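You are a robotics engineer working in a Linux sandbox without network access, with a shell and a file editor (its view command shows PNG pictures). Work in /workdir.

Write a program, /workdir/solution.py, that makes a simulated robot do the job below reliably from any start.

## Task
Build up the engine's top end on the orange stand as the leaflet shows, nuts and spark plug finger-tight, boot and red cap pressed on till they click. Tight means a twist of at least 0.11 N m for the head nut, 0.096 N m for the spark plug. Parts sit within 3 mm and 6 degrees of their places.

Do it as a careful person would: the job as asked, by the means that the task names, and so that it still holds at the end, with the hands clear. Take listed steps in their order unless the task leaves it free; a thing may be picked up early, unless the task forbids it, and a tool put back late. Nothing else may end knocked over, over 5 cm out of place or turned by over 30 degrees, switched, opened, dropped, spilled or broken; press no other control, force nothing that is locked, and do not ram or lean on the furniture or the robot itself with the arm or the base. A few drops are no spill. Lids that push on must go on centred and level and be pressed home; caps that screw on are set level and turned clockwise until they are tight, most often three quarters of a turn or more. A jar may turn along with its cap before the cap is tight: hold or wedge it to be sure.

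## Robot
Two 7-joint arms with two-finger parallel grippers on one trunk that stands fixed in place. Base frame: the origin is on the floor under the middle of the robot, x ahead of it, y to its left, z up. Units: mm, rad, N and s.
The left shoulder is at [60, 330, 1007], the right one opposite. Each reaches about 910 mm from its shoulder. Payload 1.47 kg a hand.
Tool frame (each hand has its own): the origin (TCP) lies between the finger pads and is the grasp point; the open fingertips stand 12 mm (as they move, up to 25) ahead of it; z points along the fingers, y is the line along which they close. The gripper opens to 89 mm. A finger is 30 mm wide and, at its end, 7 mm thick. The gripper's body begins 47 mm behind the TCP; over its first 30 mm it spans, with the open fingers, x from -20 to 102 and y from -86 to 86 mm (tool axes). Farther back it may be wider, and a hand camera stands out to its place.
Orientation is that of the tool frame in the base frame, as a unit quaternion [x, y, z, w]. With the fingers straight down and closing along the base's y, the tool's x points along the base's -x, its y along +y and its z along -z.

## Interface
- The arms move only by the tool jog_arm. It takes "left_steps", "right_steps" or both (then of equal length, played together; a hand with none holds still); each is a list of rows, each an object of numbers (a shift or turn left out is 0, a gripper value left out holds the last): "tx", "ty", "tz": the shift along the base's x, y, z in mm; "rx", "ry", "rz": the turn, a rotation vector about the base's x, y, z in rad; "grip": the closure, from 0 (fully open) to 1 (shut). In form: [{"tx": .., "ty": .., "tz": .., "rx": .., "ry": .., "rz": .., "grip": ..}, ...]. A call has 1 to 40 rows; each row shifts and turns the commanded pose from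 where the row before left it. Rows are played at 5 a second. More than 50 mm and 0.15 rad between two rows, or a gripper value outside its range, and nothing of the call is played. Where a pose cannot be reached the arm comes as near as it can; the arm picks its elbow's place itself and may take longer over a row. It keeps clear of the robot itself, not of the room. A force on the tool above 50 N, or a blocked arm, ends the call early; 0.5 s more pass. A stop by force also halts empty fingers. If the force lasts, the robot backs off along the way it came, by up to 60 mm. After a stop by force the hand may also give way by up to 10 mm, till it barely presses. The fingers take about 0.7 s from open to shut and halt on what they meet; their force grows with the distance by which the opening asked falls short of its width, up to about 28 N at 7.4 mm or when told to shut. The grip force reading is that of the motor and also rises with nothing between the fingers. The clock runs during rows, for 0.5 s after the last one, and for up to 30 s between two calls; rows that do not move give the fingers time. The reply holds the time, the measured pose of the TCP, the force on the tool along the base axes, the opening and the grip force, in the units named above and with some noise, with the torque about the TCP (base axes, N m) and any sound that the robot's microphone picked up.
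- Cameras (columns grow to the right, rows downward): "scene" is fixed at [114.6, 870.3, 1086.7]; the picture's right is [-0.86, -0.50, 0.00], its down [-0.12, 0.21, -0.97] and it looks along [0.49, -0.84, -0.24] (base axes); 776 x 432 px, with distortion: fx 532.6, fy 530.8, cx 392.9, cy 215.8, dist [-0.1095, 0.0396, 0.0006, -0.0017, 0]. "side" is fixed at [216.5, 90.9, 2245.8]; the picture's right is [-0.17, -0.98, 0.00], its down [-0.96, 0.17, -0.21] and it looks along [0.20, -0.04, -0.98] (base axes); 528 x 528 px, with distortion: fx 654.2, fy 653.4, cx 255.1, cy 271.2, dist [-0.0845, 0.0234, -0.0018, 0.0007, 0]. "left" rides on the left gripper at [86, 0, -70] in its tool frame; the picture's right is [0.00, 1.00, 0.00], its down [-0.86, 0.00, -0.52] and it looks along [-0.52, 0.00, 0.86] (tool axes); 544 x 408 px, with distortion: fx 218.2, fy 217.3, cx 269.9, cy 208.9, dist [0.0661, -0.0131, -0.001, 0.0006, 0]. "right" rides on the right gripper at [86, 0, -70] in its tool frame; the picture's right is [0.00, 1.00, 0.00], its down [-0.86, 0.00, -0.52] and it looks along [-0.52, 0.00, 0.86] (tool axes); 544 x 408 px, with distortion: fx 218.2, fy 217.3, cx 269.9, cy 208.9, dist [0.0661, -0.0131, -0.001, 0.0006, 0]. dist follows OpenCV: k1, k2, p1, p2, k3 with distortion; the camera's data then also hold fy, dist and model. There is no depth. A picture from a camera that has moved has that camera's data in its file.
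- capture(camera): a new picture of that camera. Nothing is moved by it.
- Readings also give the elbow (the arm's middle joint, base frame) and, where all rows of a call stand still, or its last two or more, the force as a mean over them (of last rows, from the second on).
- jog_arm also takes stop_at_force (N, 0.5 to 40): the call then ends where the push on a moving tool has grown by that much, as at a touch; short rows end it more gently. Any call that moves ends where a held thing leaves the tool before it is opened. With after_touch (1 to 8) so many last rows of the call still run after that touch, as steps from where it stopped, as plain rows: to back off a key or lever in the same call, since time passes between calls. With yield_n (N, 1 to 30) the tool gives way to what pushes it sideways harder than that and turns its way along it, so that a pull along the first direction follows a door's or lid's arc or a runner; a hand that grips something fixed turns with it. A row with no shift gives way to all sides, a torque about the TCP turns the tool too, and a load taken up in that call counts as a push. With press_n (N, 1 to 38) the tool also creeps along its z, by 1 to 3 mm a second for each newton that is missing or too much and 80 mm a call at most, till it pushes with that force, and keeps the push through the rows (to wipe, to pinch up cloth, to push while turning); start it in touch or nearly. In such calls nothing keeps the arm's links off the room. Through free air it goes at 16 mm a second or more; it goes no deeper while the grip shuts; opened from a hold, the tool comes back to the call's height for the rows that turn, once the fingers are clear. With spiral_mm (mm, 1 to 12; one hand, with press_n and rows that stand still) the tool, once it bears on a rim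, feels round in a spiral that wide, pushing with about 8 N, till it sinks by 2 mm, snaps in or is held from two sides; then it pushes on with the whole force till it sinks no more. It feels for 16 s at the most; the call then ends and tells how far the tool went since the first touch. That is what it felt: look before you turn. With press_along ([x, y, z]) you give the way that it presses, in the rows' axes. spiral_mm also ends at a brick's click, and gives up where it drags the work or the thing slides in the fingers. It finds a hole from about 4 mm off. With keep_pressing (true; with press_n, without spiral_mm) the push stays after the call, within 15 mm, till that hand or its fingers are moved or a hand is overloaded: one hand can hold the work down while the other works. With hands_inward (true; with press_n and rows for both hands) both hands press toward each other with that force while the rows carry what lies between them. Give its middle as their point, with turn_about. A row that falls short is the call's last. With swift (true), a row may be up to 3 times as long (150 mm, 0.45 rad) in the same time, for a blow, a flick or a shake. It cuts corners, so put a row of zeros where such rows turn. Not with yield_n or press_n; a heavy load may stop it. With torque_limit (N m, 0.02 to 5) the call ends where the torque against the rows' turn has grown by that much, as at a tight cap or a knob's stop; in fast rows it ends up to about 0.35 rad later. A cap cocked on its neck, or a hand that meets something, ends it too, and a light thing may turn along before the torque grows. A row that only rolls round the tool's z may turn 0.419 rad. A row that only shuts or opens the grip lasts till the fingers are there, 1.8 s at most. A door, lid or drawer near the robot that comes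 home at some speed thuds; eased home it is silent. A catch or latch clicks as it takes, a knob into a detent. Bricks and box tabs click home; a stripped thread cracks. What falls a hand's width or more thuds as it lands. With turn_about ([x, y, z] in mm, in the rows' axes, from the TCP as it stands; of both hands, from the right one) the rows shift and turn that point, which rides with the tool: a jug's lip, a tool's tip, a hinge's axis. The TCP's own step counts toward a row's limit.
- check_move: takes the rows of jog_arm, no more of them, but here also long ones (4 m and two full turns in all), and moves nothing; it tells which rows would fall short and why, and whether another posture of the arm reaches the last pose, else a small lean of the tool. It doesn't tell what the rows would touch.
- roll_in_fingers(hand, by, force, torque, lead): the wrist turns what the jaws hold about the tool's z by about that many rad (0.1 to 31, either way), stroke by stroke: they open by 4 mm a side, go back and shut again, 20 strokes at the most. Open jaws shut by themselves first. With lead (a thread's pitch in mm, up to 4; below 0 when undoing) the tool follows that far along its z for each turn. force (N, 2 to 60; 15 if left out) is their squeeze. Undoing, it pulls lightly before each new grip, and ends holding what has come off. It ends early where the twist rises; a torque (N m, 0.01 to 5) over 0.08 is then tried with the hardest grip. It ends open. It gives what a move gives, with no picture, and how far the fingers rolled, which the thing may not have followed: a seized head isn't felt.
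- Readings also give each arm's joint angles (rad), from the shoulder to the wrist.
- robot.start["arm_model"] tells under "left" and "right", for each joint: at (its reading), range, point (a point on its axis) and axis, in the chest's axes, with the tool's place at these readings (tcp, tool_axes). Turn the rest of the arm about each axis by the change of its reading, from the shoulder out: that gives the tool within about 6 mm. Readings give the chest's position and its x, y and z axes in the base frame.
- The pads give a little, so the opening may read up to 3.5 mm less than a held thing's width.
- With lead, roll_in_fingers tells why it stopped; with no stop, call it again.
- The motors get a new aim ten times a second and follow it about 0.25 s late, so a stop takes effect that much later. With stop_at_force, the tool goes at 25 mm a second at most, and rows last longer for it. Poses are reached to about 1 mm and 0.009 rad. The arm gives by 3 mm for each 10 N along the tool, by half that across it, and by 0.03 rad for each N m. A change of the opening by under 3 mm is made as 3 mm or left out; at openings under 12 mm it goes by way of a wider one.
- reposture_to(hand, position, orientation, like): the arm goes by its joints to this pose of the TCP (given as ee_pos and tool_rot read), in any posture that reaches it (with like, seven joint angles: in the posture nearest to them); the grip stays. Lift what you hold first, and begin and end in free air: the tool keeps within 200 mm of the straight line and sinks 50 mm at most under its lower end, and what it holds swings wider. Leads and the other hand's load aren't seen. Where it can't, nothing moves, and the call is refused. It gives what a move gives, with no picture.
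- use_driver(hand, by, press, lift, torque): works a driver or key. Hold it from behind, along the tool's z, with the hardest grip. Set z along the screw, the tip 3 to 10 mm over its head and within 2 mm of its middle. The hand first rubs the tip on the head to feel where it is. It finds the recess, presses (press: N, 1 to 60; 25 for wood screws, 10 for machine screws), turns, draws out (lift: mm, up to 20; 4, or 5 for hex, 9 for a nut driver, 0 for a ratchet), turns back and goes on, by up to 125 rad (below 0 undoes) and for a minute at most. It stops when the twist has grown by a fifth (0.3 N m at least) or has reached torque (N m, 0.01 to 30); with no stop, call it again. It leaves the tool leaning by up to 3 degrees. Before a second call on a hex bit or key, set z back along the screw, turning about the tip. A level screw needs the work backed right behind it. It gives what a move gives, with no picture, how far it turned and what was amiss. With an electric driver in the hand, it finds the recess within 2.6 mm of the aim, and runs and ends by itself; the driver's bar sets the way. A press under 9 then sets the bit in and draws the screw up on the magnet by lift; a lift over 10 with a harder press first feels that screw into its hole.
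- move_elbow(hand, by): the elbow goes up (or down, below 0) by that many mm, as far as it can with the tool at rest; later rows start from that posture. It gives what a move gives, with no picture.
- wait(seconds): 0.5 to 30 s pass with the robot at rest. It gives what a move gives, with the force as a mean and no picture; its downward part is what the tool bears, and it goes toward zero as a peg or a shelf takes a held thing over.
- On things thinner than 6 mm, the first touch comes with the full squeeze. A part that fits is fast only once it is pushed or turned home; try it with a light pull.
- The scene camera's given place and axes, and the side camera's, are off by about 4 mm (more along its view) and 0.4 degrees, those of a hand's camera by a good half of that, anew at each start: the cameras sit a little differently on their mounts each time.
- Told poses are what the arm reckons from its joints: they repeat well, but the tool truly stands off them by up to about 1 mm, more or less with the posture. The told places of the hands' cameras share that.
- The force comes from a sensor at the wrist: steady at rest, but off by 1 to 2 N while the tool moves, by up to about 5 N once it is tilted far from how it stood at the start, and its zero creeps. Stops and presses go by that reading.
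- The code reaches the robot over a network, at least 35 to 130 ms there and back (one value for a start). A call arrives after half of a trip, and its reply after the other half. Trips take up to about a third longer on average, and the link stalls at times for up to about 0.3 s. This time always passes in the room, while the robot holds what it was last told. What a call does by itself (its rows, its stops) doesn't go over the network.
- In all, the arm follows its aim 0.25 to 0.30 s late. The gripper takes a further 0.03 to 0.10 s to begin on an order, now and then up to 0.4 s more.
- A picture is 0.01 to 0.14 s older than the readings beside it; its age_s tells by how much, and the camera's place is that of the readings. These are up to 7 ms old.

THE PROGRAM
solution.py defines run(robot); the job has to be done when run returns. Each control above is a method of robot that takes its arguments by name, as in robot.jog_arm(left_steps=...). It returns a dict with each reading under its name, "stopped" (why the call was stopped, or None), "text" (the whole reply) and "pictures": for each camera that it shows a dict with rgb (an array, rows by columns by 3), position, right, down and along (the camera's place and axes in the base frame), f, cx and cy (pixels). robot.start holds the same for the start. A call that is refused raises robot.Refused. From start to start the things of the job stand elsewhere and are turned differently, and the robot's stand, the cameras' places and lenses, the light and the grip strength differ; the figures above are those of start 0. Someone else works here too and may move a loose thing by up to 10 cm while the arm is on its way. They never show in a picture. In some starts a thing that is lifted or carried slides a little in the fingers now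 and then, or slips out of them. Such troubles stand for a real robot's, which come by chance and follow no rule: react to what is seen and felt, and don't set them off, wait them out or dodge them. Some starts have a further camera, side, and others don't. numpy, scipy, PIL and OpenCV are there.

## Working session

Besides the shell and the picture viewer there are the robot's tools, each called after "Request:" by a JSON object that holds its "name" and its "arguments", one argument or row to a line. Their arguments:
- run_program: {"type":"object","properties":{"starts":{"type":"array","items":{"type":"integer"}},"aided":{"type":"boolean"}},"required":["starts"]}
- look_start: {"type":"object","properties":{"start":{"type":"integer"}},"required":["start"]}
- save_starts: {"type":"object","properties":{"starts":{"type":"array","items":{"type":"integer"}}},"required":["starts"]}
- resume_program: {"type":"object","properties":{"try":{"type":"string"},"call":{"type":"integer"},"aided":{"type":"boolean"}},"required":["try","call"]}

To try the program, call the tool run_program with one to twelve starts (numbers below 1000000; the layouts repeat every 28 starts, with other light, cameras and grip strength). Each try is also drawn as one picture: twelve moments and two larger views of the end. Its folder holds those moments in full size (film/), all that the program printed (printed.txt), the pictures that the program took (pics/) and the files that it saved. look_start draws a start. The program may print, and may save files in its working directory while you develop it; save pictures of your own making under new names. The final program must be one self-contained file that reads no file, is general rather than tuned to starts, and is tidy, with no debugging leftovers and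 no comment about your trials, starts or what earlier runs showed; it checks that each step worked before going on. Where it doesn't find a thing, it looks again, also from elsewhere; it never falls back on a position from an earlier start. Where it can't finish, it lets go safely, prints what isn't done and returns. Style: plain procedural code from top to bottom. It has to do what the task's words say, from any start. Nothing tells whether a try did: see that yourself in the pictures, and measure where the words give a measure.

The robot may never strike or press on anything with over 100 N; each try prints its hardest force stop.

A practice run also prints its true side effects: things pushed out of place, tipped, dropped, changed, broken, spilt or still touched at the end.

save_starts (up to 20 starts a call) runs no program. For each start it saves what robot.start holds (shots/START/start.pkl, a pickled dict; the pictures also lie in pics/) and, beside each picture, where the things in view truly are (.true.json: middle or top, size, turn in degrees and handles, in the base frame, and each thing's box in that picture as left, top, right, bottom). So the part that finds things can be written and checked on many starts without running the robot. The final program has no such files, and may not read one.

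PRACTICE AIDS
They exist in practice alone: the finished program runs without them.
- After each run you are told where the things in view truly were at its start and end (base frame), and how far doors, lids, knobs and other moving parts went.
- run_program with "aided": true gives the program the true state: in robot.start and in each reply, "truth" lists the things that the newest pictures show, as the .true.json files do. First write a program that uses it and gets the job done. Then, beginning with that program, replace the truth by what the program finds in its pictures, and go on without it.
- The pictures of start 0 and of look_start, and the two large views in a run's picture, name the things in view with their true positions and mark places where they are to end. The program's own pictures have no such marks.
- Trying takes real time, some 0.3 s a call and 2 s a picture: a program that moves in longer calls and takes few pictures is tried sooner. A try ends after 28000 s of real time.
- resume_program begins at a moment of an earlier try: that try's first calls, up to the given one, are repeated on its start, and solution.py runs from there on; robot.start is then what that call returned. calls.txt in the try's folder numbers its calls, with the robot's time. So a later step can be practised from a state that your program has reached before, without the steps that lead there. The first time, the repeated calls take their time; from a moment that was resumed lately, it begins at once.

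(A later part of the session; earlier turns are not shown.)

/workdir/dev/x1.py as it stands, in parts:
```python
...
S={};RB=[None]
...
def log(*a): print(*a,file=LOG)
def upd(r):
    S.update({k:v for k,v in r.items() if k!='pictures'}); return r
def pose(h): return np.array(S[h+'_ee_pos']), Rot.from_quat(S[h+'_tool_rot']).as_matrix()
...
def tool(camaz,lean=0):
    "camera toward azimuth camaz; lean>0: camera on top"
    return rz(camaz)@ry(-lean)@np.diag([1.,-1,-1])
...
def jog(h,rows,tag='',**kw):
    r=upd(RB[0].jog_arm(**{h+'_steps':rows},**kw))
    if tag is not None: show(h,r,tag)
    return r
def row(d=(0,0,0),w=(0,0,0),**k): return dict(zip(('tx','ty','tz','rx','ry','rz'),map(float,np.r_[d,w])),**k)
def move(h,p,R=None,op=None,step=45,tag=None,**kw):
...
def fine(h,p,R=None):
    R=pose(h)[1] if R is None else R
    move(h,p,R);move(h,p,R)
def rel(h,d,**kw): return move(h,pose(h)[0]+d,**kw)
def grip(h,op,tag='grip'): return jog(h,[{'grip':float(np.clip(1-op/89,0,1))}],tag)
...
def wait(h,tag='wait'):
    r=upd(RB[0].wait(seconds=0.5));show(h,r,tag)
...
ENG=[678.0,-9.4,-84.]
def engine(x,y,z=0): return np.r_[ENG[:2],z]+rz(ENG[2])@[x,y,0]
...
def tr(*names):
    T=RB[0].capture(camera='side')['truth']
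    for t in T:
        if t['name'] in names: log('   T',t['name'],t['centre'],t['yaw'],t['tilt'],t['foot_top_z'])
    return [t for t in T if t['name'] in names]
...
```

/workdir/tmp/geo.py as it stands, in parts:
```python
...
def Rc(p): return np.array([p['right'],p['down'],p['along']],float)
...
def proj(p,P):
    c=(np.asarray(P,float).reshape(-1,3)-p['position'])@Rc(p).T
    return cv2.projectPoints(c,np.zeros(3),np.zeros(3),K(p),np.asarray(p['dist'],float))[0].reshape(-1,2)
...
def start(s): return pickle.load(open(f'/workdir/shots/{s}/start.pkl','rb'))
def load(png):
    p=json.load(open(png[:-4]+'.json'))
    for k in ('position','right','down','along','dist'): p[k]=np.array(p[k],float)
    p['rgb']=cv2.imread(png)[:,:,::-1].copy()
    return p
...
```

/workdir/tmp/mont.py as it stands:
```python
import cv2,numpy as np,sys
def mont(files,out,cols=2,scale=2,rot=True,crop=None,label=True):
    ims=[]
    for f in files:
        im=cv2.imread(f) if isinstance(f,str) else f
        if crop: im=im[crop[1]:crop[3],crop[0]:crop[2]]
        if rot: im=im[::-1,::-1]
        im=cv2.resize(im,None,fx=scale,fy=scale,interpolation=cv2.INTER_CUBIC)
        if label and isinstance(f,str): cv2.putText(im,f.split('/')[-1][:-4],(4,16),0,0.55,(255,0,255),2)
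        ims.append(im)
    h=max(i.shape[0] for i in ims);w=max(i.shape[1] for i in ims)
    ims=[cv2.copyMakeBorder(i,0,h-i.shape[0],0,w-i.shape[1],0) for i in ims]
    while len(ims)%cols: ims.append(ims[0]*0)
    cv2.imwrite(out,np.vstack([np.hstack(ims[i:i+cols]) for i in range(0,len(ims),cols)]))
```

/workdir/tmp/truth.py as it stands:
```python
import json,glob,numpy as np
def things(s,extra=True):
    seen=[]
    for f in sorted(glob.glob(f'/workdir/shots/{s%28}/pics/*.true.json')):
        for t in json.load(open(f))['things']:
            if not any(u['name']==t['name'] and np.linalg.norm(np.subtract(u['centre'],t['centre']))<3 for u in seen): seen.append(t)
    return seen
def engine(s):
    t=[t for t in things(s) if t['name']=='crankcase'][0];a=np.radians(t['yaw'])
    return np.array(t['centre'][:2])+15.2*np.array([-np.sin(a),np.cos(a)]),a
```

```bash
cd /workdir; cat > tmp/c1.py <<'E'
import sys;sys.path.insert(0,'tmp')
from geo import *
from mont import mont
import glob
def chroma(rgb):
    f=np.log(cv2.GaussianBlur(rgb.astype(np.float32),(0,0),0.7)+8)
    return np.dstack([f[...,0]-f[...,1],f[...,1]-f[...,2],f.mean(2)])
ims=[]
for s,n in ((5,-2),(5,-3),(6,-2),(7,-2),(10,-2),(1,6),(8,6),(11,6),(9,6)):
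    f=sorted(glob.glob(f'runs/012_start{s}/pics/0*.png'))[n];p=load(f);c=chroma(p['rgb'])
    wood=(c[...,0]>.08)&(c[...,0]<.3)&(c[...,1]>.2)&(c[...,1]<.6);blue=(c[...,0]<-.1)&(c[...,1]<-.03)
    w=np.median(c[wood],0);b=np.median(c[blue],0);print(s,f[-12:],w.round(2),b.round(2),np.median(c[400:,200:340].reshape(-1,3),0).round(2))
    d=c-w
    ims.append(np.clip(np.dstack([128+d[...,2]*0,128+d[...,1]*260,128+d[...,0]*400]),0,255).astype(np.uint8))
mont(ims,'tmp/a.png',3,1,False)
for s in range(12):
  for h in ('left','right'):
    W=[];B=[]
    for f in sorted(glob.glob(f'runs/012_start{s}/pics/0*{h}.png'))[1:]:
        c=chroma(load(f)['rgb']);wood=(c[...,0]>.08)&(c[...,0]<.3)&(c[...,1]>.2)&(c[...,1]<.6);blue=(c[...,0]<-.1)&(c[...,1]<-.03)
        W.append(np.median(c[wood],0));B.append(np.median(c[blue],0))
    print(s,h,np.mean(W,0).round(2),np.std(W,0).round(2),np.mean(B,0).round(2),np.std(B,0).round(2))
E
python tmp/c1.py
```

```text
5 27_right.png [0.2  0.36 5.04] [-0.18 -0.04  4.87] [0.04 0.07 5.38]
5 24_right.png [0.2  0.35 5.04] [-0.19 -0.05  4.82] [0.04 0.07 5.31]
6 27_right.png [0.15 0.29 5.08] [-0.25 -0.09  4.93] [0.14 0.29 5.02]
7 27_right.png [0.17 0.29 4.95] [-0.22 -0.11  4.92] [0.16 0.28 4.91]
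10 27_right.png [0.16 0.28 5.09] [-0.23 -0.12  4.92] [-0.   -0.    5.39]
1 010_left.png [0.26 0.35 4.88] [-0.13 -0.05  4.81] [0.09 0.07 5.26]
8 010_left.png [0.15 0.28 5.02] [-0.24 -0.1   4.89] [0.11 0.21 4.89]
11 010_left.png [0.18 0.34 4.96] [-0.21 -0.05  4.85] [0.01 0.07 5.31]
9 010_left.png [0.21 0.31 5.01] [-0.17 -0.06  4.86] [0.04 0.05 5.34]
0 left [0.16 0.25 5.06] [0.   0.01 0.05] [-0.22 -0.14  4.9 ] [0.01 0.01 0.07]
0 right [0.16 0.26 5.12] [0.   0.   0.04] [-0.23 -0.14  4.92] [0.01 0.01 0.02]
1 left [0.26 0.35 4.91] [0.   0.   0.09] [-0.13 -0.05  4.78] [0.   0.   0.06]
1 right [0.14 0.27 4.91] [0.   0.   0.04] [-0.25 -0.14  4.72] [0.01 0.   0.03]
2 left [0.17 0.29 5.17] [0.   0.01 0.04] [-0.21 -0.09  5.02] [0.01 0.   0.07]
2 right [0.16 0.29 5.07] [0.   0.01 0.09] [-0.23 -0.11  4.86] [0.01 0.   0.05]
3 left [0.13 0.25 5.08] [0.   0.   0.03] [-0.26 -0.13  4.93] [0.   0.   0.03]
3 right [0.13 0.26 5.06] [0.   0.   0.08] [-0.25 -0.13  4.88] [0.   0.   0.01]
4 left [0.16 0.27 4.96] [0.   0.   0.04] [-0.22 -0.13  4.8 ] [0.01 0.   0.07]
4 right [0.16 0.27 5.06] [0.   0.   0.04] [-0.23 -0.14  4.86] [0.01 0.   0.06]
5 left [0.17 0.35 4.98] [0.   0.01 0.05] [-0.21 -0.06  4.82] [0.01 0.   0.09]
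5 right [0.2  0.36 5.06] [0.   0.01 0.03] [-0.18 -0.04  4.85] [0.01 0.   0.03]
6 left [0.18 0.31 5.06] [0.   0.   0.06] [-0.2  -0.08  4.92] [0.   0.   0.04]
6 right [0.15 0.29 5.17] [0.   0.   0.05] [-0.24 -0.09  4.97] [0.01 0.   0.03]
7 left [0.13 0.24 5.14] [0.   0.01 0.03] [-0.26 -0.15  5.01] [0.01 0.   0.06]
7 right [0.17 0.28 5.04] [0.   0.01 0.09] [-0.22 -0.11  4.89] [0.   0.   0.02]
8 left [0.15 0.29 5.03] [0.   0.   0.01] [-0.24 -0.1   4.88] [0.01 0.   0.05]
8 right [0.15 0.3  5.09] [0.   0.   0.03] [-0.24 -0.08  4.88] [0.01 0.   0.06]
9 left [0.21 0.33 5.03] [0.   0.01 0.06] [-0.17 -0.06  4.89] [0.   0.   0.03]
9 right [0.19 0.33 5.05] [0.   0.01 0.09] [-0.2  -0.07  4.89] [0.   0.   0.04]
10 left [0.15 0.3  4.96] [0.   0.   0.04] [-0.23 -0.09  4.82] [0.01 0.   0.03]
10 right [0.16 0.28 5.13] [0.   0.   0.06] [-0.22 -0.11  4.93] [0.01 0.   0.04]
11 left [0.18 0.35 4.97] [0.   0.   0.03] [-0.21 -0.05  4.84] [0.   0.   0.04]
11 right [0.17 0.34 5.07] [0.   0.   0.04] [-0.21 -0.06  4.91] [0.01 0.   0.03]
```

View /workdir/tmp/a.png

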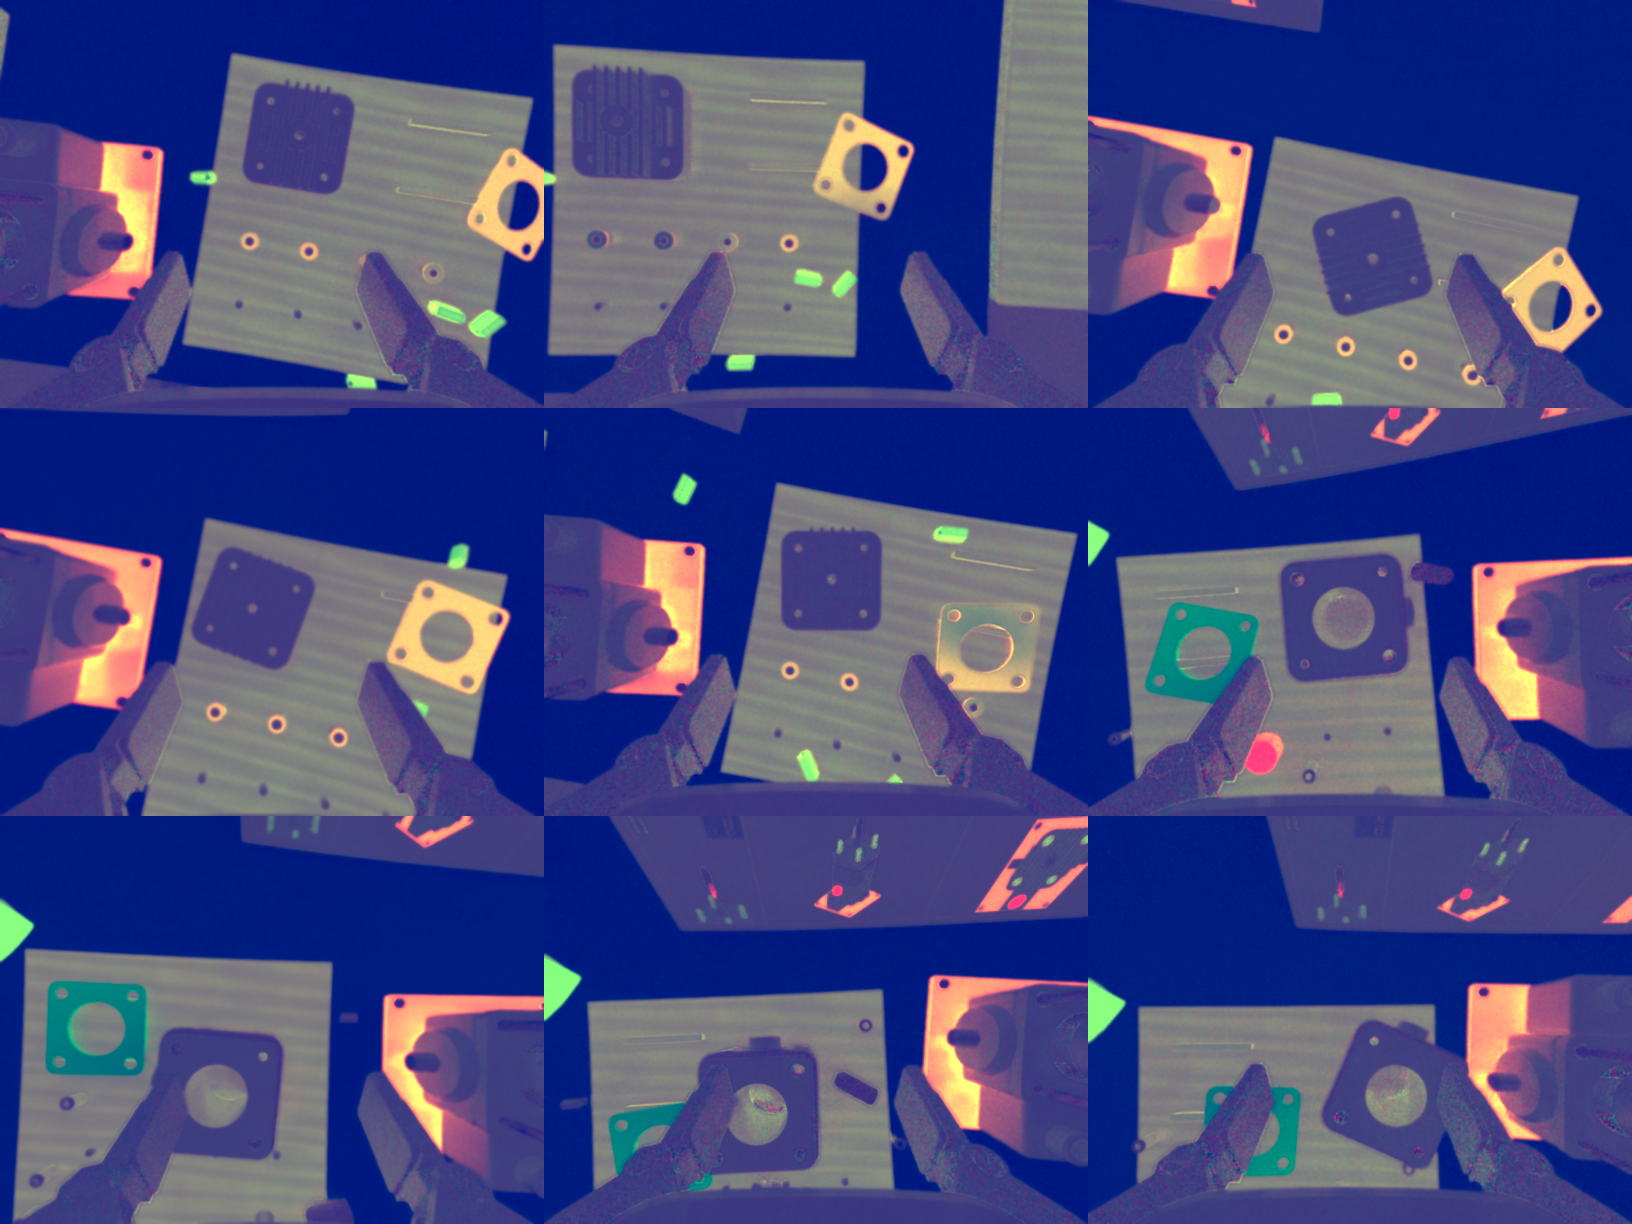

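```bash
cd /workdir; cat > tmp/f2.py <<'E'
import sys;sys.path.insert(0,'tmp')
from geo import *
import glob,pickle
from scipy.spatial.transform import Rotation as Rot
cal=pickle.load(open('tmp/cal.pkl','rb'))
def toolcam(p,c=np.zeros(6)):
    a=np.radians(31.0);R=np.array([[0,1,0],[-np.cos(a),0,-np.sin(a)],[-np.sin(a),0,np.cos(a)]])
    q=dict(p);q['position']=np.array([86,0,-70.])+R.T@c[:3];q['right'],q['down'],q['along']=Rot.from_rotvec(c[3:6]).as_matrix().T@R;return q
if __name__=='__main__':
    s=start(0);p=s['pictures']['left'];R=Rot.from_quat(s['left_tool_rot']).as_matrix();print((p['position']-np.array(s['left_ee_pos']))@R,Rc(p)@R)
    for k in cal: print(k,cal[k][:3].round(2),np.degrees(cal[k][3:]).round(2))
    ims=[]
    for s in (0,8):
        P=[load(f) for f in sorted(glob.glob(f'runs/012_start{s}/pics/0*left.png'))]
        m=np.max([p['rgb'] for p in P],0);q=toolcam(P[0],cal[(s,'left')]);q['rgb']=m
        im=cv2.resize(m[230:408,0:272,::-1],None,fx=5,fy=5,interpolation=cv2.INTER_CUBIC);im=(255*(im/255.)**0.6).astype(np.uint8)
        def L(a,b,c=(0,0,255)):
            uv=(proj(q,np.linspace(a,b,10))-[0,230]+.5)*5-.5;cv2.polylines(im,[uv.round().astype(np.int32)],False,c,1)
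        h=-44.4
        for x in (-16,16):
            L((x,h,-30),(x,h,12));L((x,h-7,-30),(x,h-7,12),(0,255,0))
        L((-16,h,12),(16,h,12));L((16,h-12,-25),(16,h-12,3),(255,0,0))
        ims.append(im)
    cv2.imwrite('tmp/a.png',np.vstack(ims))
E
python tmp/f2.py
```

```text
[ 85.3998292    0.17079983 -70.7       ] [[-1.99999800e-03  9.99998000e-01  1.60000000e-03]
 [-8.55999888e-01 -9.11999888e-04 -5.16800000e-01]
 [-5.16896366e-01 -2.33379637e-03  8.56000000e-01]]
(0, 'left') [ 0.07 -1.79  1.79] [-0.19  0.18  0.15]
(0, 'right') [ -1.84 -19.84  35.78] [-0.08  0.22  0.21]
(3, 'left') [-0.02 -1.11  1.78] [-0.2  -0.17 -0.07]
(5, 'left') [ 1.2   0.44 -1.63] [-0.35  0.12  0.2 ]
(6, 'left') [ 1.41  0.21 -6.74] [-0.29 -0.1   0.26]
(8, 'left') [-0.95 -2.72  3.17] [0.06 0.11 0.27]
(23, 'left') [-1.65  0.53 -4.1 ] [-0.05  0.02  0.17]
```

View /workdir/tmp/a.png

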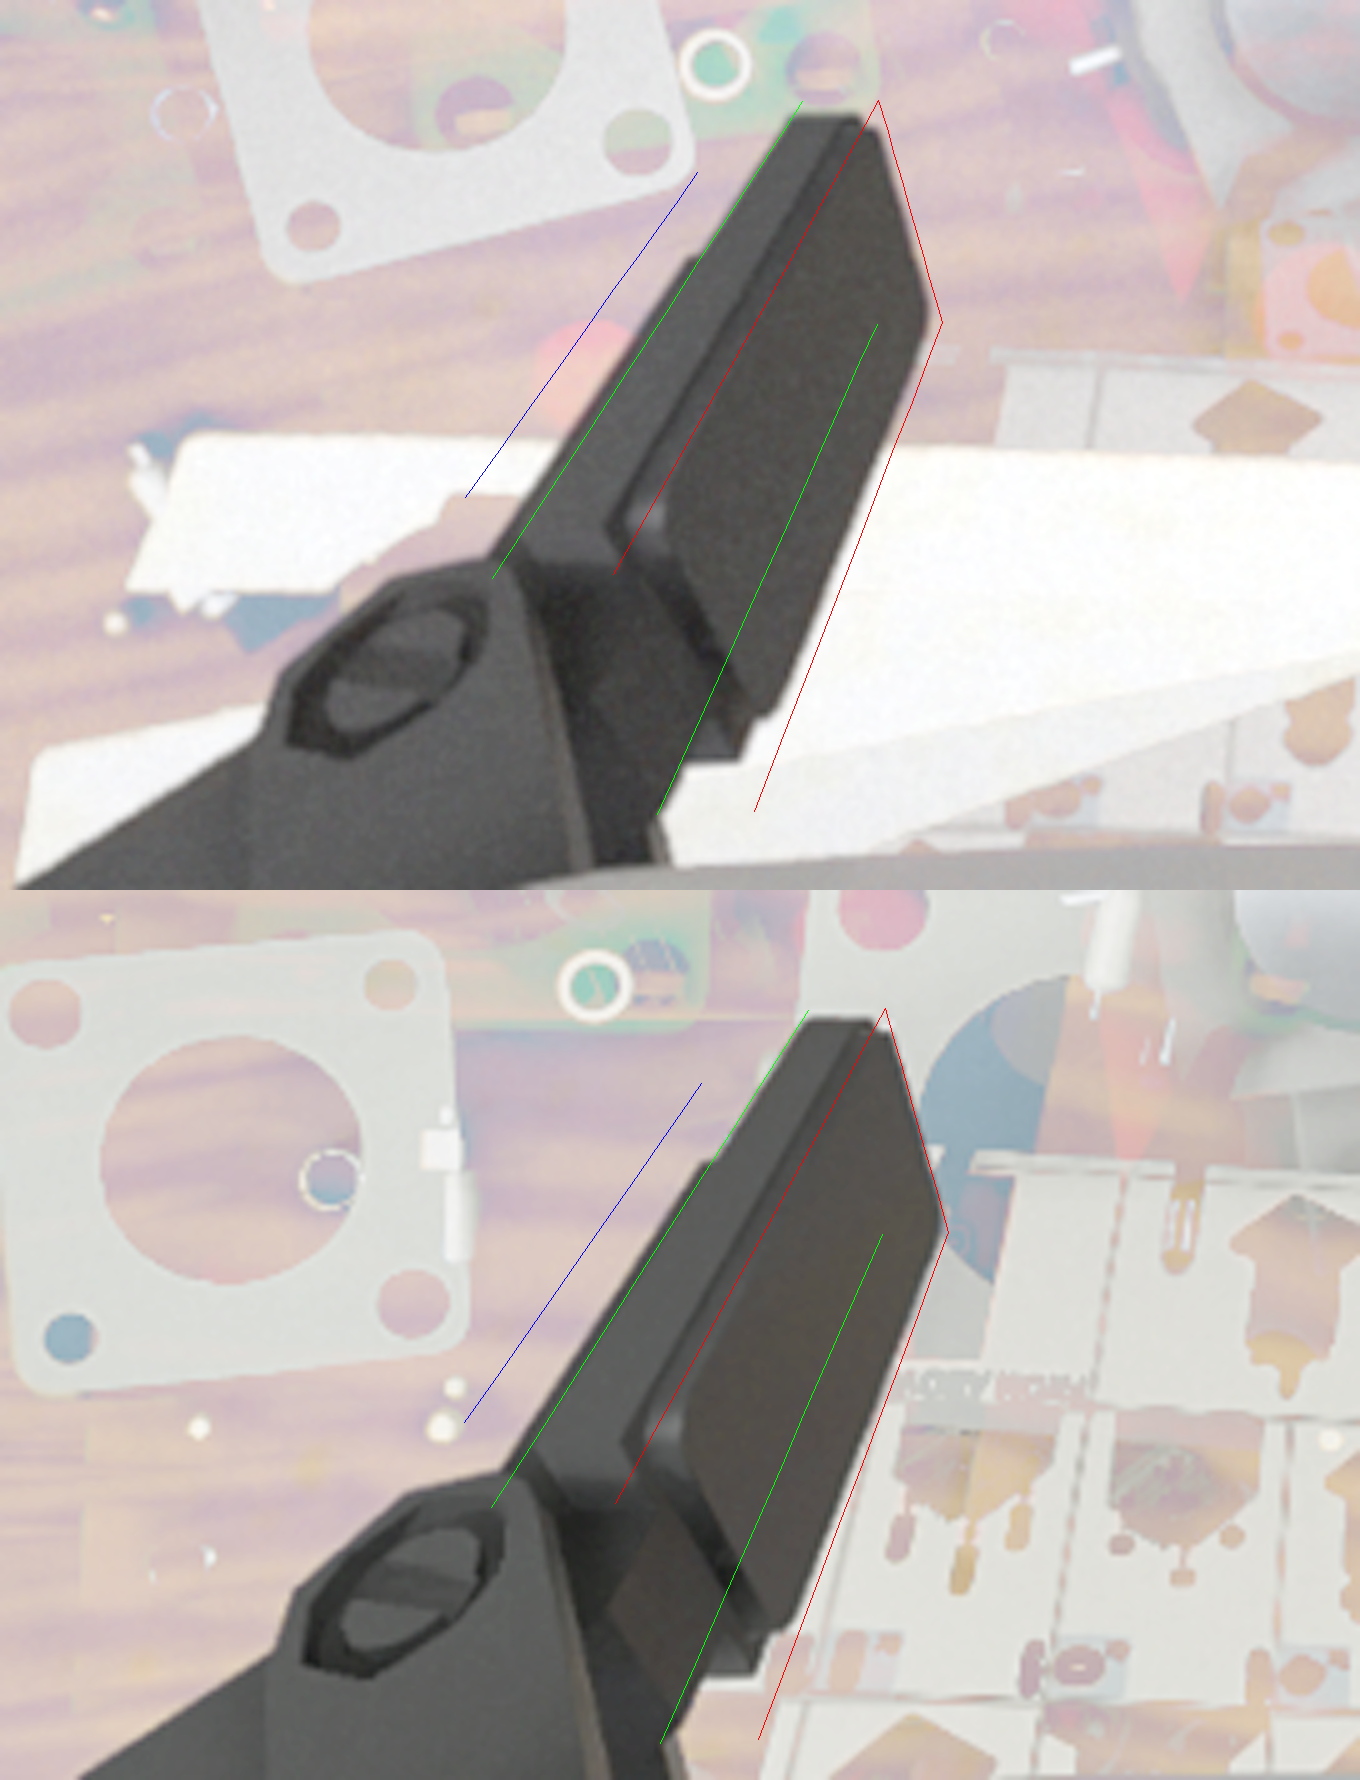

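```bash
cd /workdir; cat > tmp/c2.py <<'E'
import sys;sys.path.insert(0,'tmp')
from geo import *
from mont import mont
from truth import things
import glob
ims=[]
for s,c in ((8,(633,285,746)),(11,(688,511,746)),(11,(632,185,748)),(1,(666,451,748)),(9,(553,267,757)),(2,(456,237,757)),(5,(728,418,757)),(6,(453,552,757)),(0,(610,294,757))):
    P=[load(f) for f in sorted(glob.glob(f'runs/012_start{s}/pics/0*left.png'))[1:]]
    P.sort(key=lambda p:np.linalg.norm(p['position']-c))
    n=0
    for p in P:
        u,v=proj(p,[c])[0].round().astype(int)
        if 30<u<514 and 30<v<378 and n<3:
            ims.append(cv2.resize(p['rgb'][v-30:v+30,u-30:u+30,::-1],None,fx=3,fy=3,interpolation=cv2.INTER_CUBIC));n+=1
    while n<3: ims.append(ims[0]*0);n+=1
mont(ims,'tmp/a.png',9,1,False)
E
python tmp/c2.py
```

```text
(no output)
```

View /workdir/tmp/a.png

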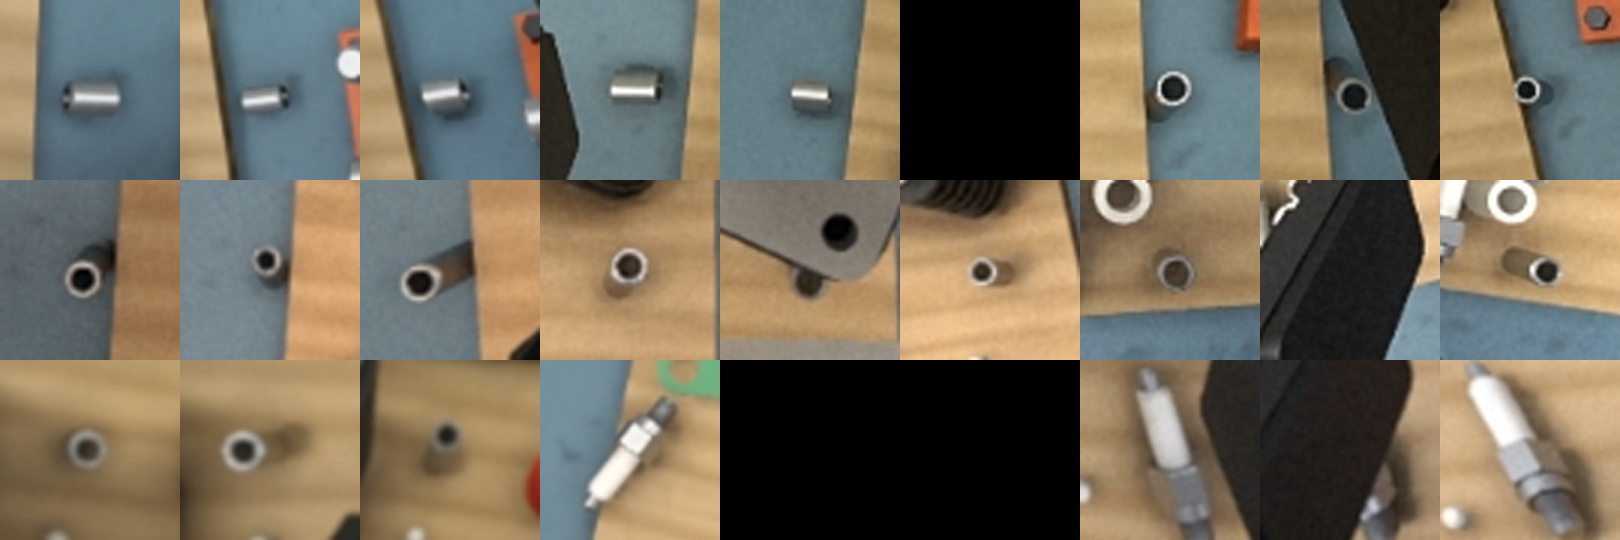

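```bash
cd /workdir; cat dev/x1.py > solution.py; cat >> solution.py <<'E'
def down(h,z,f=2.5,step=3,tag='down'): return move(h,np.r_[pose(h)[0][:2],z],step=step,stop_at_force=f,tag=tag)
def screw(p,op,lim):
    L='left';R=tool(-30);move(L,p+[0,0,60],R);grip(L,op,None);fine(L,p+[0,0,40],R);down(L,p[2],3,5)
    for i in range(10):
        a=2.7-S['left_joint angles'][6];n=int(np.ceil(abs(a)/0.418))
        if i%2: 
            n=int(np.ceil(abs(a)/0.6))
            try: jog(L,[row(w=(0,0,a/n))]*n,'back swift',swift=True)
            except RB[0].Refused as e:
                log(e);n=int(np.ceil(abs(a)/0.418));jog(L,[row(w=(0,0,a/n))]*n,'back')
        else: jog(L,[row(w=(0,0,a/n))]*n,'back')
        log(S['left_joint angles']);grip(L,0,'shut')
        r=jog(L,[row(w=(0,0,-0.415))]*13,'fwd',torque_limit=lim);log(S['left_joint angles'],time.time()-T0)
        if r['stopped']: break
        grip(L,op,None)
    for i in range(4): jog(L,[row(w=(0,0,-0.05))]*3,'more')
    grip(L,op);tr('head nut','spark plug');rel(L,[0,0,60])
T0=time.time()
def run(robot):
    RB[0]=robot;upd(robot.wait(seconds=0.5))
    L,Rr='left','right';ENG[:]=[592.4,-5.7,-85.6]
    move(L,engine(0,0,1020),tool(-30))
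    screw(engine(32,-32,907.5+25),23,0.12)
    move(L,engine(0,0,1020),tool(-30))
    screw(engine(0,0,908.5+25),27,0.12)
E
```

```text
(no output)
```

Request:
{"name": "resume_program", "arguments": {
  "try": "010_start0",
  "call": 316,
  "aided": true
}}

```text
start 0: the program ran to its end; ended at 823 s after 101 calls; force stops 0; side effects: none; picture: runs/013_start0/film.png
truly, at the start (base frame, mm): crankcase middle [663.0, -11.0, 823.0], turned -84.0 degrees; base gasket middle [715.0, 317.0, 758.0], turned -90.0 degrees; cylinder barrel middle [712.0, 166.0, 779.0], turned -90.0 degrees; hollow dowel middle [787.0, 122.0, 757.0], turned -152.0 degrees; hollow dowel middle [490.0, 400.0, 748.0], turned 176.0 degrees; hollow dowel middle [542.0, 400.0, 748.0], turned 127.0 degrees; hollow dowel middle [515.0, 86.0, 748.0], turned 27.0 degrees; head gasket middle [759.0, -412.0, 752.0], turned -36.0 degrees; cylinder head middle [709.0, -203.0, 762.0], turned -87.0 degrees; copper washer middle [600.0, -180.0, 758.0], turned -87.0 degrees; copper washer middle [604.0, -239.0, 758.0], turned -87.0 degrees; copper washer middle [607.0, -299.0, 758.0], turned -87.0 degrees; copper washer middle [611.0, -359.0, 758.0], turned -87.0 degrees; head nut middle [489.0, -161.0, 755.0], turned 118.0 degrees; head nut middle [653.0, -388.0, 755.0], turned 55.0 degrees; head nut middle [502.0, -272.0, 755.0], turned 45.0 degrees
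truly, at the end (base frame, mm): crankcase middle [577.0, -7.0, 823.0], turned -85.0 degrees; base gasket middle [592.0, -5.0, 817.0], turned -86.0 degrees; cylinder barrel middle [592.0, -12.0, 847.0], turned -86.0 degrees; head gasket middle [759.0, -412.0, 752.0], turned -36.0 degrees; cylinder head middle [592.0, -6.0, 890.0], turned -86.0 degrees; copper washer middle [563.0, -41.0, 892.0], turned -87.0 degrees; copper washer middle [623.0, 21.0, 899.0], turned 138.0 degrees; copper washer middle [611.0, -359.0, 758.0], turned -87.0 degrees; head nut middle [563.0, -40.0, 907.0], turned 45.0 degrees; head nut middle [653.0, -388.0, 755.0], turned 55.0 degrees; head nut middle [627.0, -35.0, 907.0], turned 50.0 degrees; head nut middle [713.0, -272.0, 755.0], turned -8.0 degrees; spark plug middle [592.0, -6.0, 921.0], turned 3.0 degrees; plug boot middle [615.0, 126.0, 759.0], turned 18.0 degrees; inlet cap middle [519.0, -12.0, 812.0], turned 64.0 degrees; parts board middle [641.0, -277.0, 750.0], turned -87.0 degrees
```

```bash
cd /workdir/runs; cut -c1-230 013_start0/log.txt | grep -v 'T head nut \[653\|T head nut \[71'
```

```text
down 637.2 [563.  -40.4 932.3] F [-0.7, 0.1, 0.1] M [-0.02, -0.11, 0.0] op 22.9 0.2 
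back 639.3 [562.8 -40.4 932.7] F [-0.3, -0.1, -0.7] M [0.01, -0.06, 0.0] op 22.9 0.0 
[0.991, 0.616, -0.506, 1.356, 0.298, 1.244, 2.557]
shut 640.4 [563.  -40.5 933.1] F [-0.5, -0.3, 0.1] M [-0.03, -0.07, -0.02] op 13.2 28.2 
fwd 644.5 [563.  -40.3 932.1] F [-0.2, -0.9, -0.1] M [-0.05, -0.08, -0.02] op 12.8 28.1 
[0.337, 0.6, 0.421, 1.36, -0.248, 1.236, -2.538] 44.31360101699829
row 1 steps farther than a row can; nothing moved
back 649.9 [562.8 -40.2 933. ] F [-0.2, 0.1, 0.1] M [-0.03, -0.05, 0.0] op 23.1 0.0 
[0.969, 0.609, -0.473, 1.356, 0.278, 1.243, 2.419]
shut 651.2 [563.  -41.3 932.8] F [-1.0, -0.4, 0.0] M [0.01, -0.08, 0.0] op 13.2 27.6 
fwd 655.3 [563.3 -40.4 931.8] F [0.0, -0.3, -2.0] M [-0.04, -0.12, -0.01] op 12.8 28.0 
[0.347, 0.6, 0.408, 1.358, -0.241, 1.234, -2.684] 83.07794642448425
back 660.6 [562.9 -40.9 932.6] F [-0.7, -0.2, 0.0] M [0.02, -0.12, 0.01] op 23.1 0.2 
[0.967, 0.611, -0.469, 1.356, 0.274, 1.241, 2.414]
shut 661.9 [562.9 -40.7 932.5] F [-0.8, -0.1, -0.1] M [0.02, -0.05, 0.02] op 13.2 27.8 
fwd 666.1 [562.8 -40.4 931.4] F [-0.2, -0.5, -2.0] M [0.02, -0.11, 0.02] op 13.2 28.4 
[0.319, 0.607, 0.447, 1.358, -0.262, 1.237, -2.688] 124.07769393920898
row 1 steps farther than a row can; nothing moved
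back 671.4 [563.  -40.9 933.4] F [-0.6, 0.0, 0.1] M [0.0, -0.1, 0.0] op 23.1 0.1 
[0.974, 0.616, -0.48, 1.346, 0.279, 1.251, 2.403]
shut 672.5 [562.8 -41.  932.7] F [-0.4, -0.6, 0.0] M [0.01, -0.13, 0.01] op 13.2 27.9 
fwd 676.6 [563.1 -40.5 931.6] F [-0.3, -0.4, -0.2] M [-0.03, -0.16, 0.01] op 13.2 28.0 
[0.325, 0.609, 0.443, 1.351, -0.264, 1.244, -2.691] 169.36359000205994
back 682.0 [563.  -40.5 933.5] F [-0.7, -0.4, 0.2] M [0.06, -0.13, 0.0] op 23.1 0.1 
[0.976, 0.611, -0.483, 1.356, 0.281, 1.243, 2.398]
shut 683.1 [562.6 -40.5 932.6] F [-1.0, -0.1, -0.4] M [0.07, -0.08, -0.02] op 13.2 28.5 
fwd 687.2 [563.  -40.2 931.5] F [-0.1, -0.6, -2.0] M [0.02, -0.11, 0.02] op 13.2 28.4 
[0.323, 0.609, 0.442, 1.354, -0.258, 1.241, -2.7] 209.94078850746155
row 1 steps farther than a row can; nothing moved
back 692.5 [563.1 -41.  933. ] F [-0.4, -0.3, -0.4] M [0.03, -0.09, 0.01] op 22.5 0.1 
[0.981, 0.614, -0.49, 1.354, 0.29, 1.244, 2.402]
shut 693.6 [562.8 -40.9 932.6] F [-1.0, -0.5, -0.3] M [0.04, -0.15, 0.0] op 13.2 27.9 
fwd 697.7 [563.1 -40.7 931.6] F [-0.2, -0.8, -2.4] M [0.02, -0.15, -0.01] op 13.2 27.3 
[0.33, 0.607, 0.435, 1.354, -0.258, 1.239, -2.695] 250.6018671989441
back 703.0 [563.  -40.8 932.9] F [-0.4, -0.5, -0.2] M [0.05, -0.06, 0.0] op 22.5 0.0 
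[0.984, 0.613, -0.492, 1.358, 0.286, 1.239, 2.398]
shut 704.1 [562.7 -40.8 932.7] F [-2.6, -0.8, -0.3] M [0.04, -0.12, 0.01] op 13.2 27.5 
fwd 708.2 [562.9 -40.4 931.9] F [-0.5, -1.1, -1.9] M [0.02, -0.16, -0.01] op 13.2 28.1 
[0.33, 0.606, 0.435, 1.354, -0.258, 1.239, -2.695] 287.4758098125458
row 1 steps farther than a row can; nothing moved
back 713.5 [562.7 -40.6 932.3] F [-1.0, -0.7, -0.1] M [0.1, -0.18, 0.0] op 23.1 0.0 
[0.983, 0.613, -0.49, 1.36, 0.288, 1.239, 2.4]
shut 714.8 [562.6 -40.2 932.4] F [-0.8, -0.5, -0.2] M [0.05, -0.19, 0.01] op 13.2 27.8 
fwd 718.1 [562.6 -40.2 931.3] F [-0.7, -0.3, -0.3] M [0.05, -0.15, -0.01] op 13.2 27.7 
[0.326, 0.606, 0.436, 1.358, -0.258, 1.237, -2.691] 322.3540210723877
back 722.7 [562.9 -40.5 932.3] F [-0.8, -0.1, -0.2] M [0.01, -0.13, 0.0] op 23.1 0.1 
[0.977, 0.611, -0.483, 1.36, 0.281, 1.239, 2.4]
shut 723.8 [562.8 -40.7 932.5] F [-0.9, -0.5, -0.1] M [0.01, -0.14, 0.0] op 13.2 27.8 
fwd 726.2 [562.9 -40.8 931.9] F [-0.7, -0.8, 0.2] M [0.01, -0.14, -0.17] op 13.2 27.8 stopped in row 10 (left hand): the torque grew by the amount asked
[0.593, 0.564, 0.056, 1.368, -0.03, 1.211, -0.583] 343.8995244503021
more 727.5 [562.7 -40.2 931.9] F [-0.8, -0.5, -0.2] M [0.05, -0.13, 0.26] op 13.7 28.1 
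more 728.8 [562.8 -39.8 932.1] F [-0.8, -0.4, -0.2] M [0.03, -0.11, 0.19] op 14.5 27.6 
more 730.1 [562.8 -39.9 932.1] F [-1.2, -0.1, -0.2] M [0.01, -0.21, 0.13] op 14.7 27.7 
more 731.4 [562.9 -39.8 932.1] F [-1.2, 0.1, 0.1] M [0.01, -0.19, 0.08] op 14.7 28.0 
grip 732.5 [562.9 -39.8 932.1] F [-0.8, 0.0, -0.2] M [-0.01, -0.13, 0.01] op 22.9 0.1 
   T head nut [563.0, -40.0, 907.0] 45.0 0 [893.0, 921.0]
   T head nut [627.0, -35.0, 907.0] 50.0 0 [893.0, 921.0]
   T spark plug [592.0, -6.0, 927.0] -2.0 0 [898.0, 957.0]
down 743.1 [592.2  -5.6 933.1] F [-0.9, 0.0, -0.2] M [-0.01, -0.14, 0.01] op 26.9 0.1 
back 745.3 [592.1  -5.3 933.9] F [-1.0, -0.1, -0.1] M [0.02, -0.15, 0.0] op 26.9 0.1 
[0.913, 0.627, -0.503, 1.339, 0.3, 1.246, 2.548]
shut 746.4 [591.8  -5.6 933.5] F [-1.9, -0.4, -0.1] M [0.02, -0.14, 0.0] op 16.0 27.7 
fwd 749.7 [591.7  -5.8 932.8] F [-3.3, -1.0, 0.1] M [0.0, -0.17, -0.01] op 16.0 28.3 
[0.293, 0.614, 0.389, 1.328, -0.234, 1.248, -2.559] 411.2480490207672
row 1 steps farther than a row can; nothing moved
back 754.3 [592.6  -5.2 933.3] F [-0.7, -0.2, -0.1] M [0.02, -0.11, 0.02] op 26.9 0.0 
[0.901, 0.628, -0.487, 1.333, 0.291, 1.248, 2.416]
shut 755.4 [592.   -5.7 934.1] F [-2.3, -0.9, 0.5] M [-0.01, -0.1, 0.01] op 16.0 27.8 
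fwd 758.8 [592.3  -6.  933.3] F [-3.3, -0.7, 0.0] M [0.01, -0.14, 0.02] op 16.0 28.0 
[0.257, 0.625, 0.443, 1.325, -0.267, 1.253, -2.677] 439.869868516922
back 763.2 [592.5  -5.3 933.4] F [-1.1, 0.1, -0.2] M [-0.01, -0.18, 0.01] op 26.9 0.0 
[0.902, 0.627, -0.49, 1.335, 0.293, 1.246, 2.405]
shut 764.5 [592.2  -5.7 933.3] F [-1.6, -1.0, 0.0] M [0.0, -0.13, 0.01] op 16.0 28.0 
fwd 767.8 [592.   -6.  932.4] F [-3.1, -0.9, -0.1] M [0.01, -0.16, 0.02] op 16.0 28.1 
[0.262, 0.623, 0.435, 1.328, -0.265, 1.25, -2.69] 473.54066920280457
row 1 steps farther than a row can; nothing moved
back 772.3 [592.5  -5.5 933.6] F [-0.8, -0.2, -0.1] M [0.01, -0.14, 0.0] op 26.9 0.1 
[0.885, 0.621, -0.464, 1.333, 0.278, 1.244, 2.407]
shut 773.6 [592.3  -5.7 933.8] F [-1.9, -0.9, 0.0] M [-0.01, -0.15, 0.0] op 16.0 28.3 
fwd 778.1 [592.   -6.2 932.9] F [-0.8, -0.9, -1.8] M [-0.02, -0.19, -0.01] op 16.0 27.5 
[0.272, 0.618, 0.419, 1.328, -0.251, 1.246, -2.7] 526.8539175987244
back 783.3 [592.1  -5.8 933.8] F [-1.2, 0.0, 0.2] M [-0.01, -0.19, 0.0] op 26.9 0.0 
[0.894, 0.625, -0.476, 1.333, 0.288, 1.248, 2.405]
shut 784.4 [592.1  -5.7 933.3] F [-2.0, 0.0, 0.0] M [-0.01, -0.13, 0.01] op 16.0 27.8 
fwd 788.5 [592.   -6.2 932.5] F [-0.8, -0.4, -2.3] M [-0.05, -0.18, 0.0] op 16.0 27.7 
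[0.251, 0.627, 0.45, 1.326, -0.272, 1.251, -2.683] 580.7393200397491
row 1 steps farther than a row can; nothing moved
back 793.8 [592.5  -4.7 933.6] F [-1.2, 0.0, -0.5] M [0.01, -0.2, 0.0] op 26.9 0.1 
[0.895, 0.623, -0.478, 1.337, 0.286, 1.244, 2.393]
shut 795.1 [591.8  -5.  933.2] F [-1.5, 0.0, -0.1] M [0.0, -0.13, -0.02] op 16.0 28.0 
fwd 799.2 [591.3  -5.6 932.1] F [-3.5, -1.0, 0.0] M [0.02, -0.13, 0.02] op 16.0 27.9 
[0.255, 0.621, 0.445, 1.332, -0.267, 1.248, -2.704] 635.3135540485382
back 803.6 [592.6  -5.1 933.7] F [-0.6, -0.2, 0.0] M [0.03, -0.11, 0.01] op 26.9 0.0 
[0.88, 0.627, -0.459, 1.325, 0.274, 1.255, 2.412]
shut 804.6 [592.2  -5.7 933.7] F [-0.8, -0.6, -0.2] M [0.01, -0.14, 0.0] op 16.0 28.1 
fwd 808.0 [592.  -6. 933.] F [-3.2, -1.3, 0.1] M [0.02, -0.16, 0.02] op 16.0 28.3 
[0.267, 0.623, 0.428, 1.325, -0.257, 1.251, -2.695] 679.4460430145264
row 1 steps farther than a row can; nothing moved
back 812.5 [592.5  -4.9 934.1] F [-1.1, 0.3, 0.0] M [-0.06, -0.17, 0.02] op 26.9 0.0 
[0.887, 0.62, -0.466, 1.339, 0.279, 1.243, 2.412]
shut 813.6 [592.   -5.2 933.9] F [-1.8, 0.0, -0.1] M [-0.03, -0.15, 0.0] op 16.0 28.1 
fwd 815.0 [592.7  -5.1 933.7] F [-0.5, 0.3, 0.0] M [-0.01, -0.15, -0.03] op 16.0 27.6 stopped in row 4 (left hand): the torque grew by the amount asked
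[0.808, 0.604, -0.354, 1.337, 0.213, 1.236, 1.651] 703.9934599399567
more 816.3 [592.8  -5.1 933.7] F [-0.7, -0.1, 0.1] M [0.0, -0.15, 0.26] op 16.0 28.0 
more 817.5 [593.2  -4.7 933.5] F [-0.7, 0.1, 0.0] M [-0.02, -0.16, 0.27] op 17.2 27.8 
more 818.8 [592.6  -5.5 933.7] F [1.3, -1.8, 0.0] M [-0.05, -0.16, 0.23] op 18.1 28.0 
more 820.1 [592.5  -5.6 933.7] F [1.1, -1.9, 0.0] M [-0.01, -0.2, 0.16] op 18.5 28.1 
grip 821.2 [592.   -4.7 933.8] F [-0.9, -0.2, 0.0] M [0.02, -0.14, 0.02] op 27.3 0.0 
   T head nut [563.0, -40.0, 907.0] 45.0 0 [893.0, 921.0]
   T head nut [627.0, -35.0, 907.0] 50.0 0 [893.0, 921.0]
   T spark plug [592.0, -6.0, 921.0] 3.0 0 [892.0, 951.0]
```

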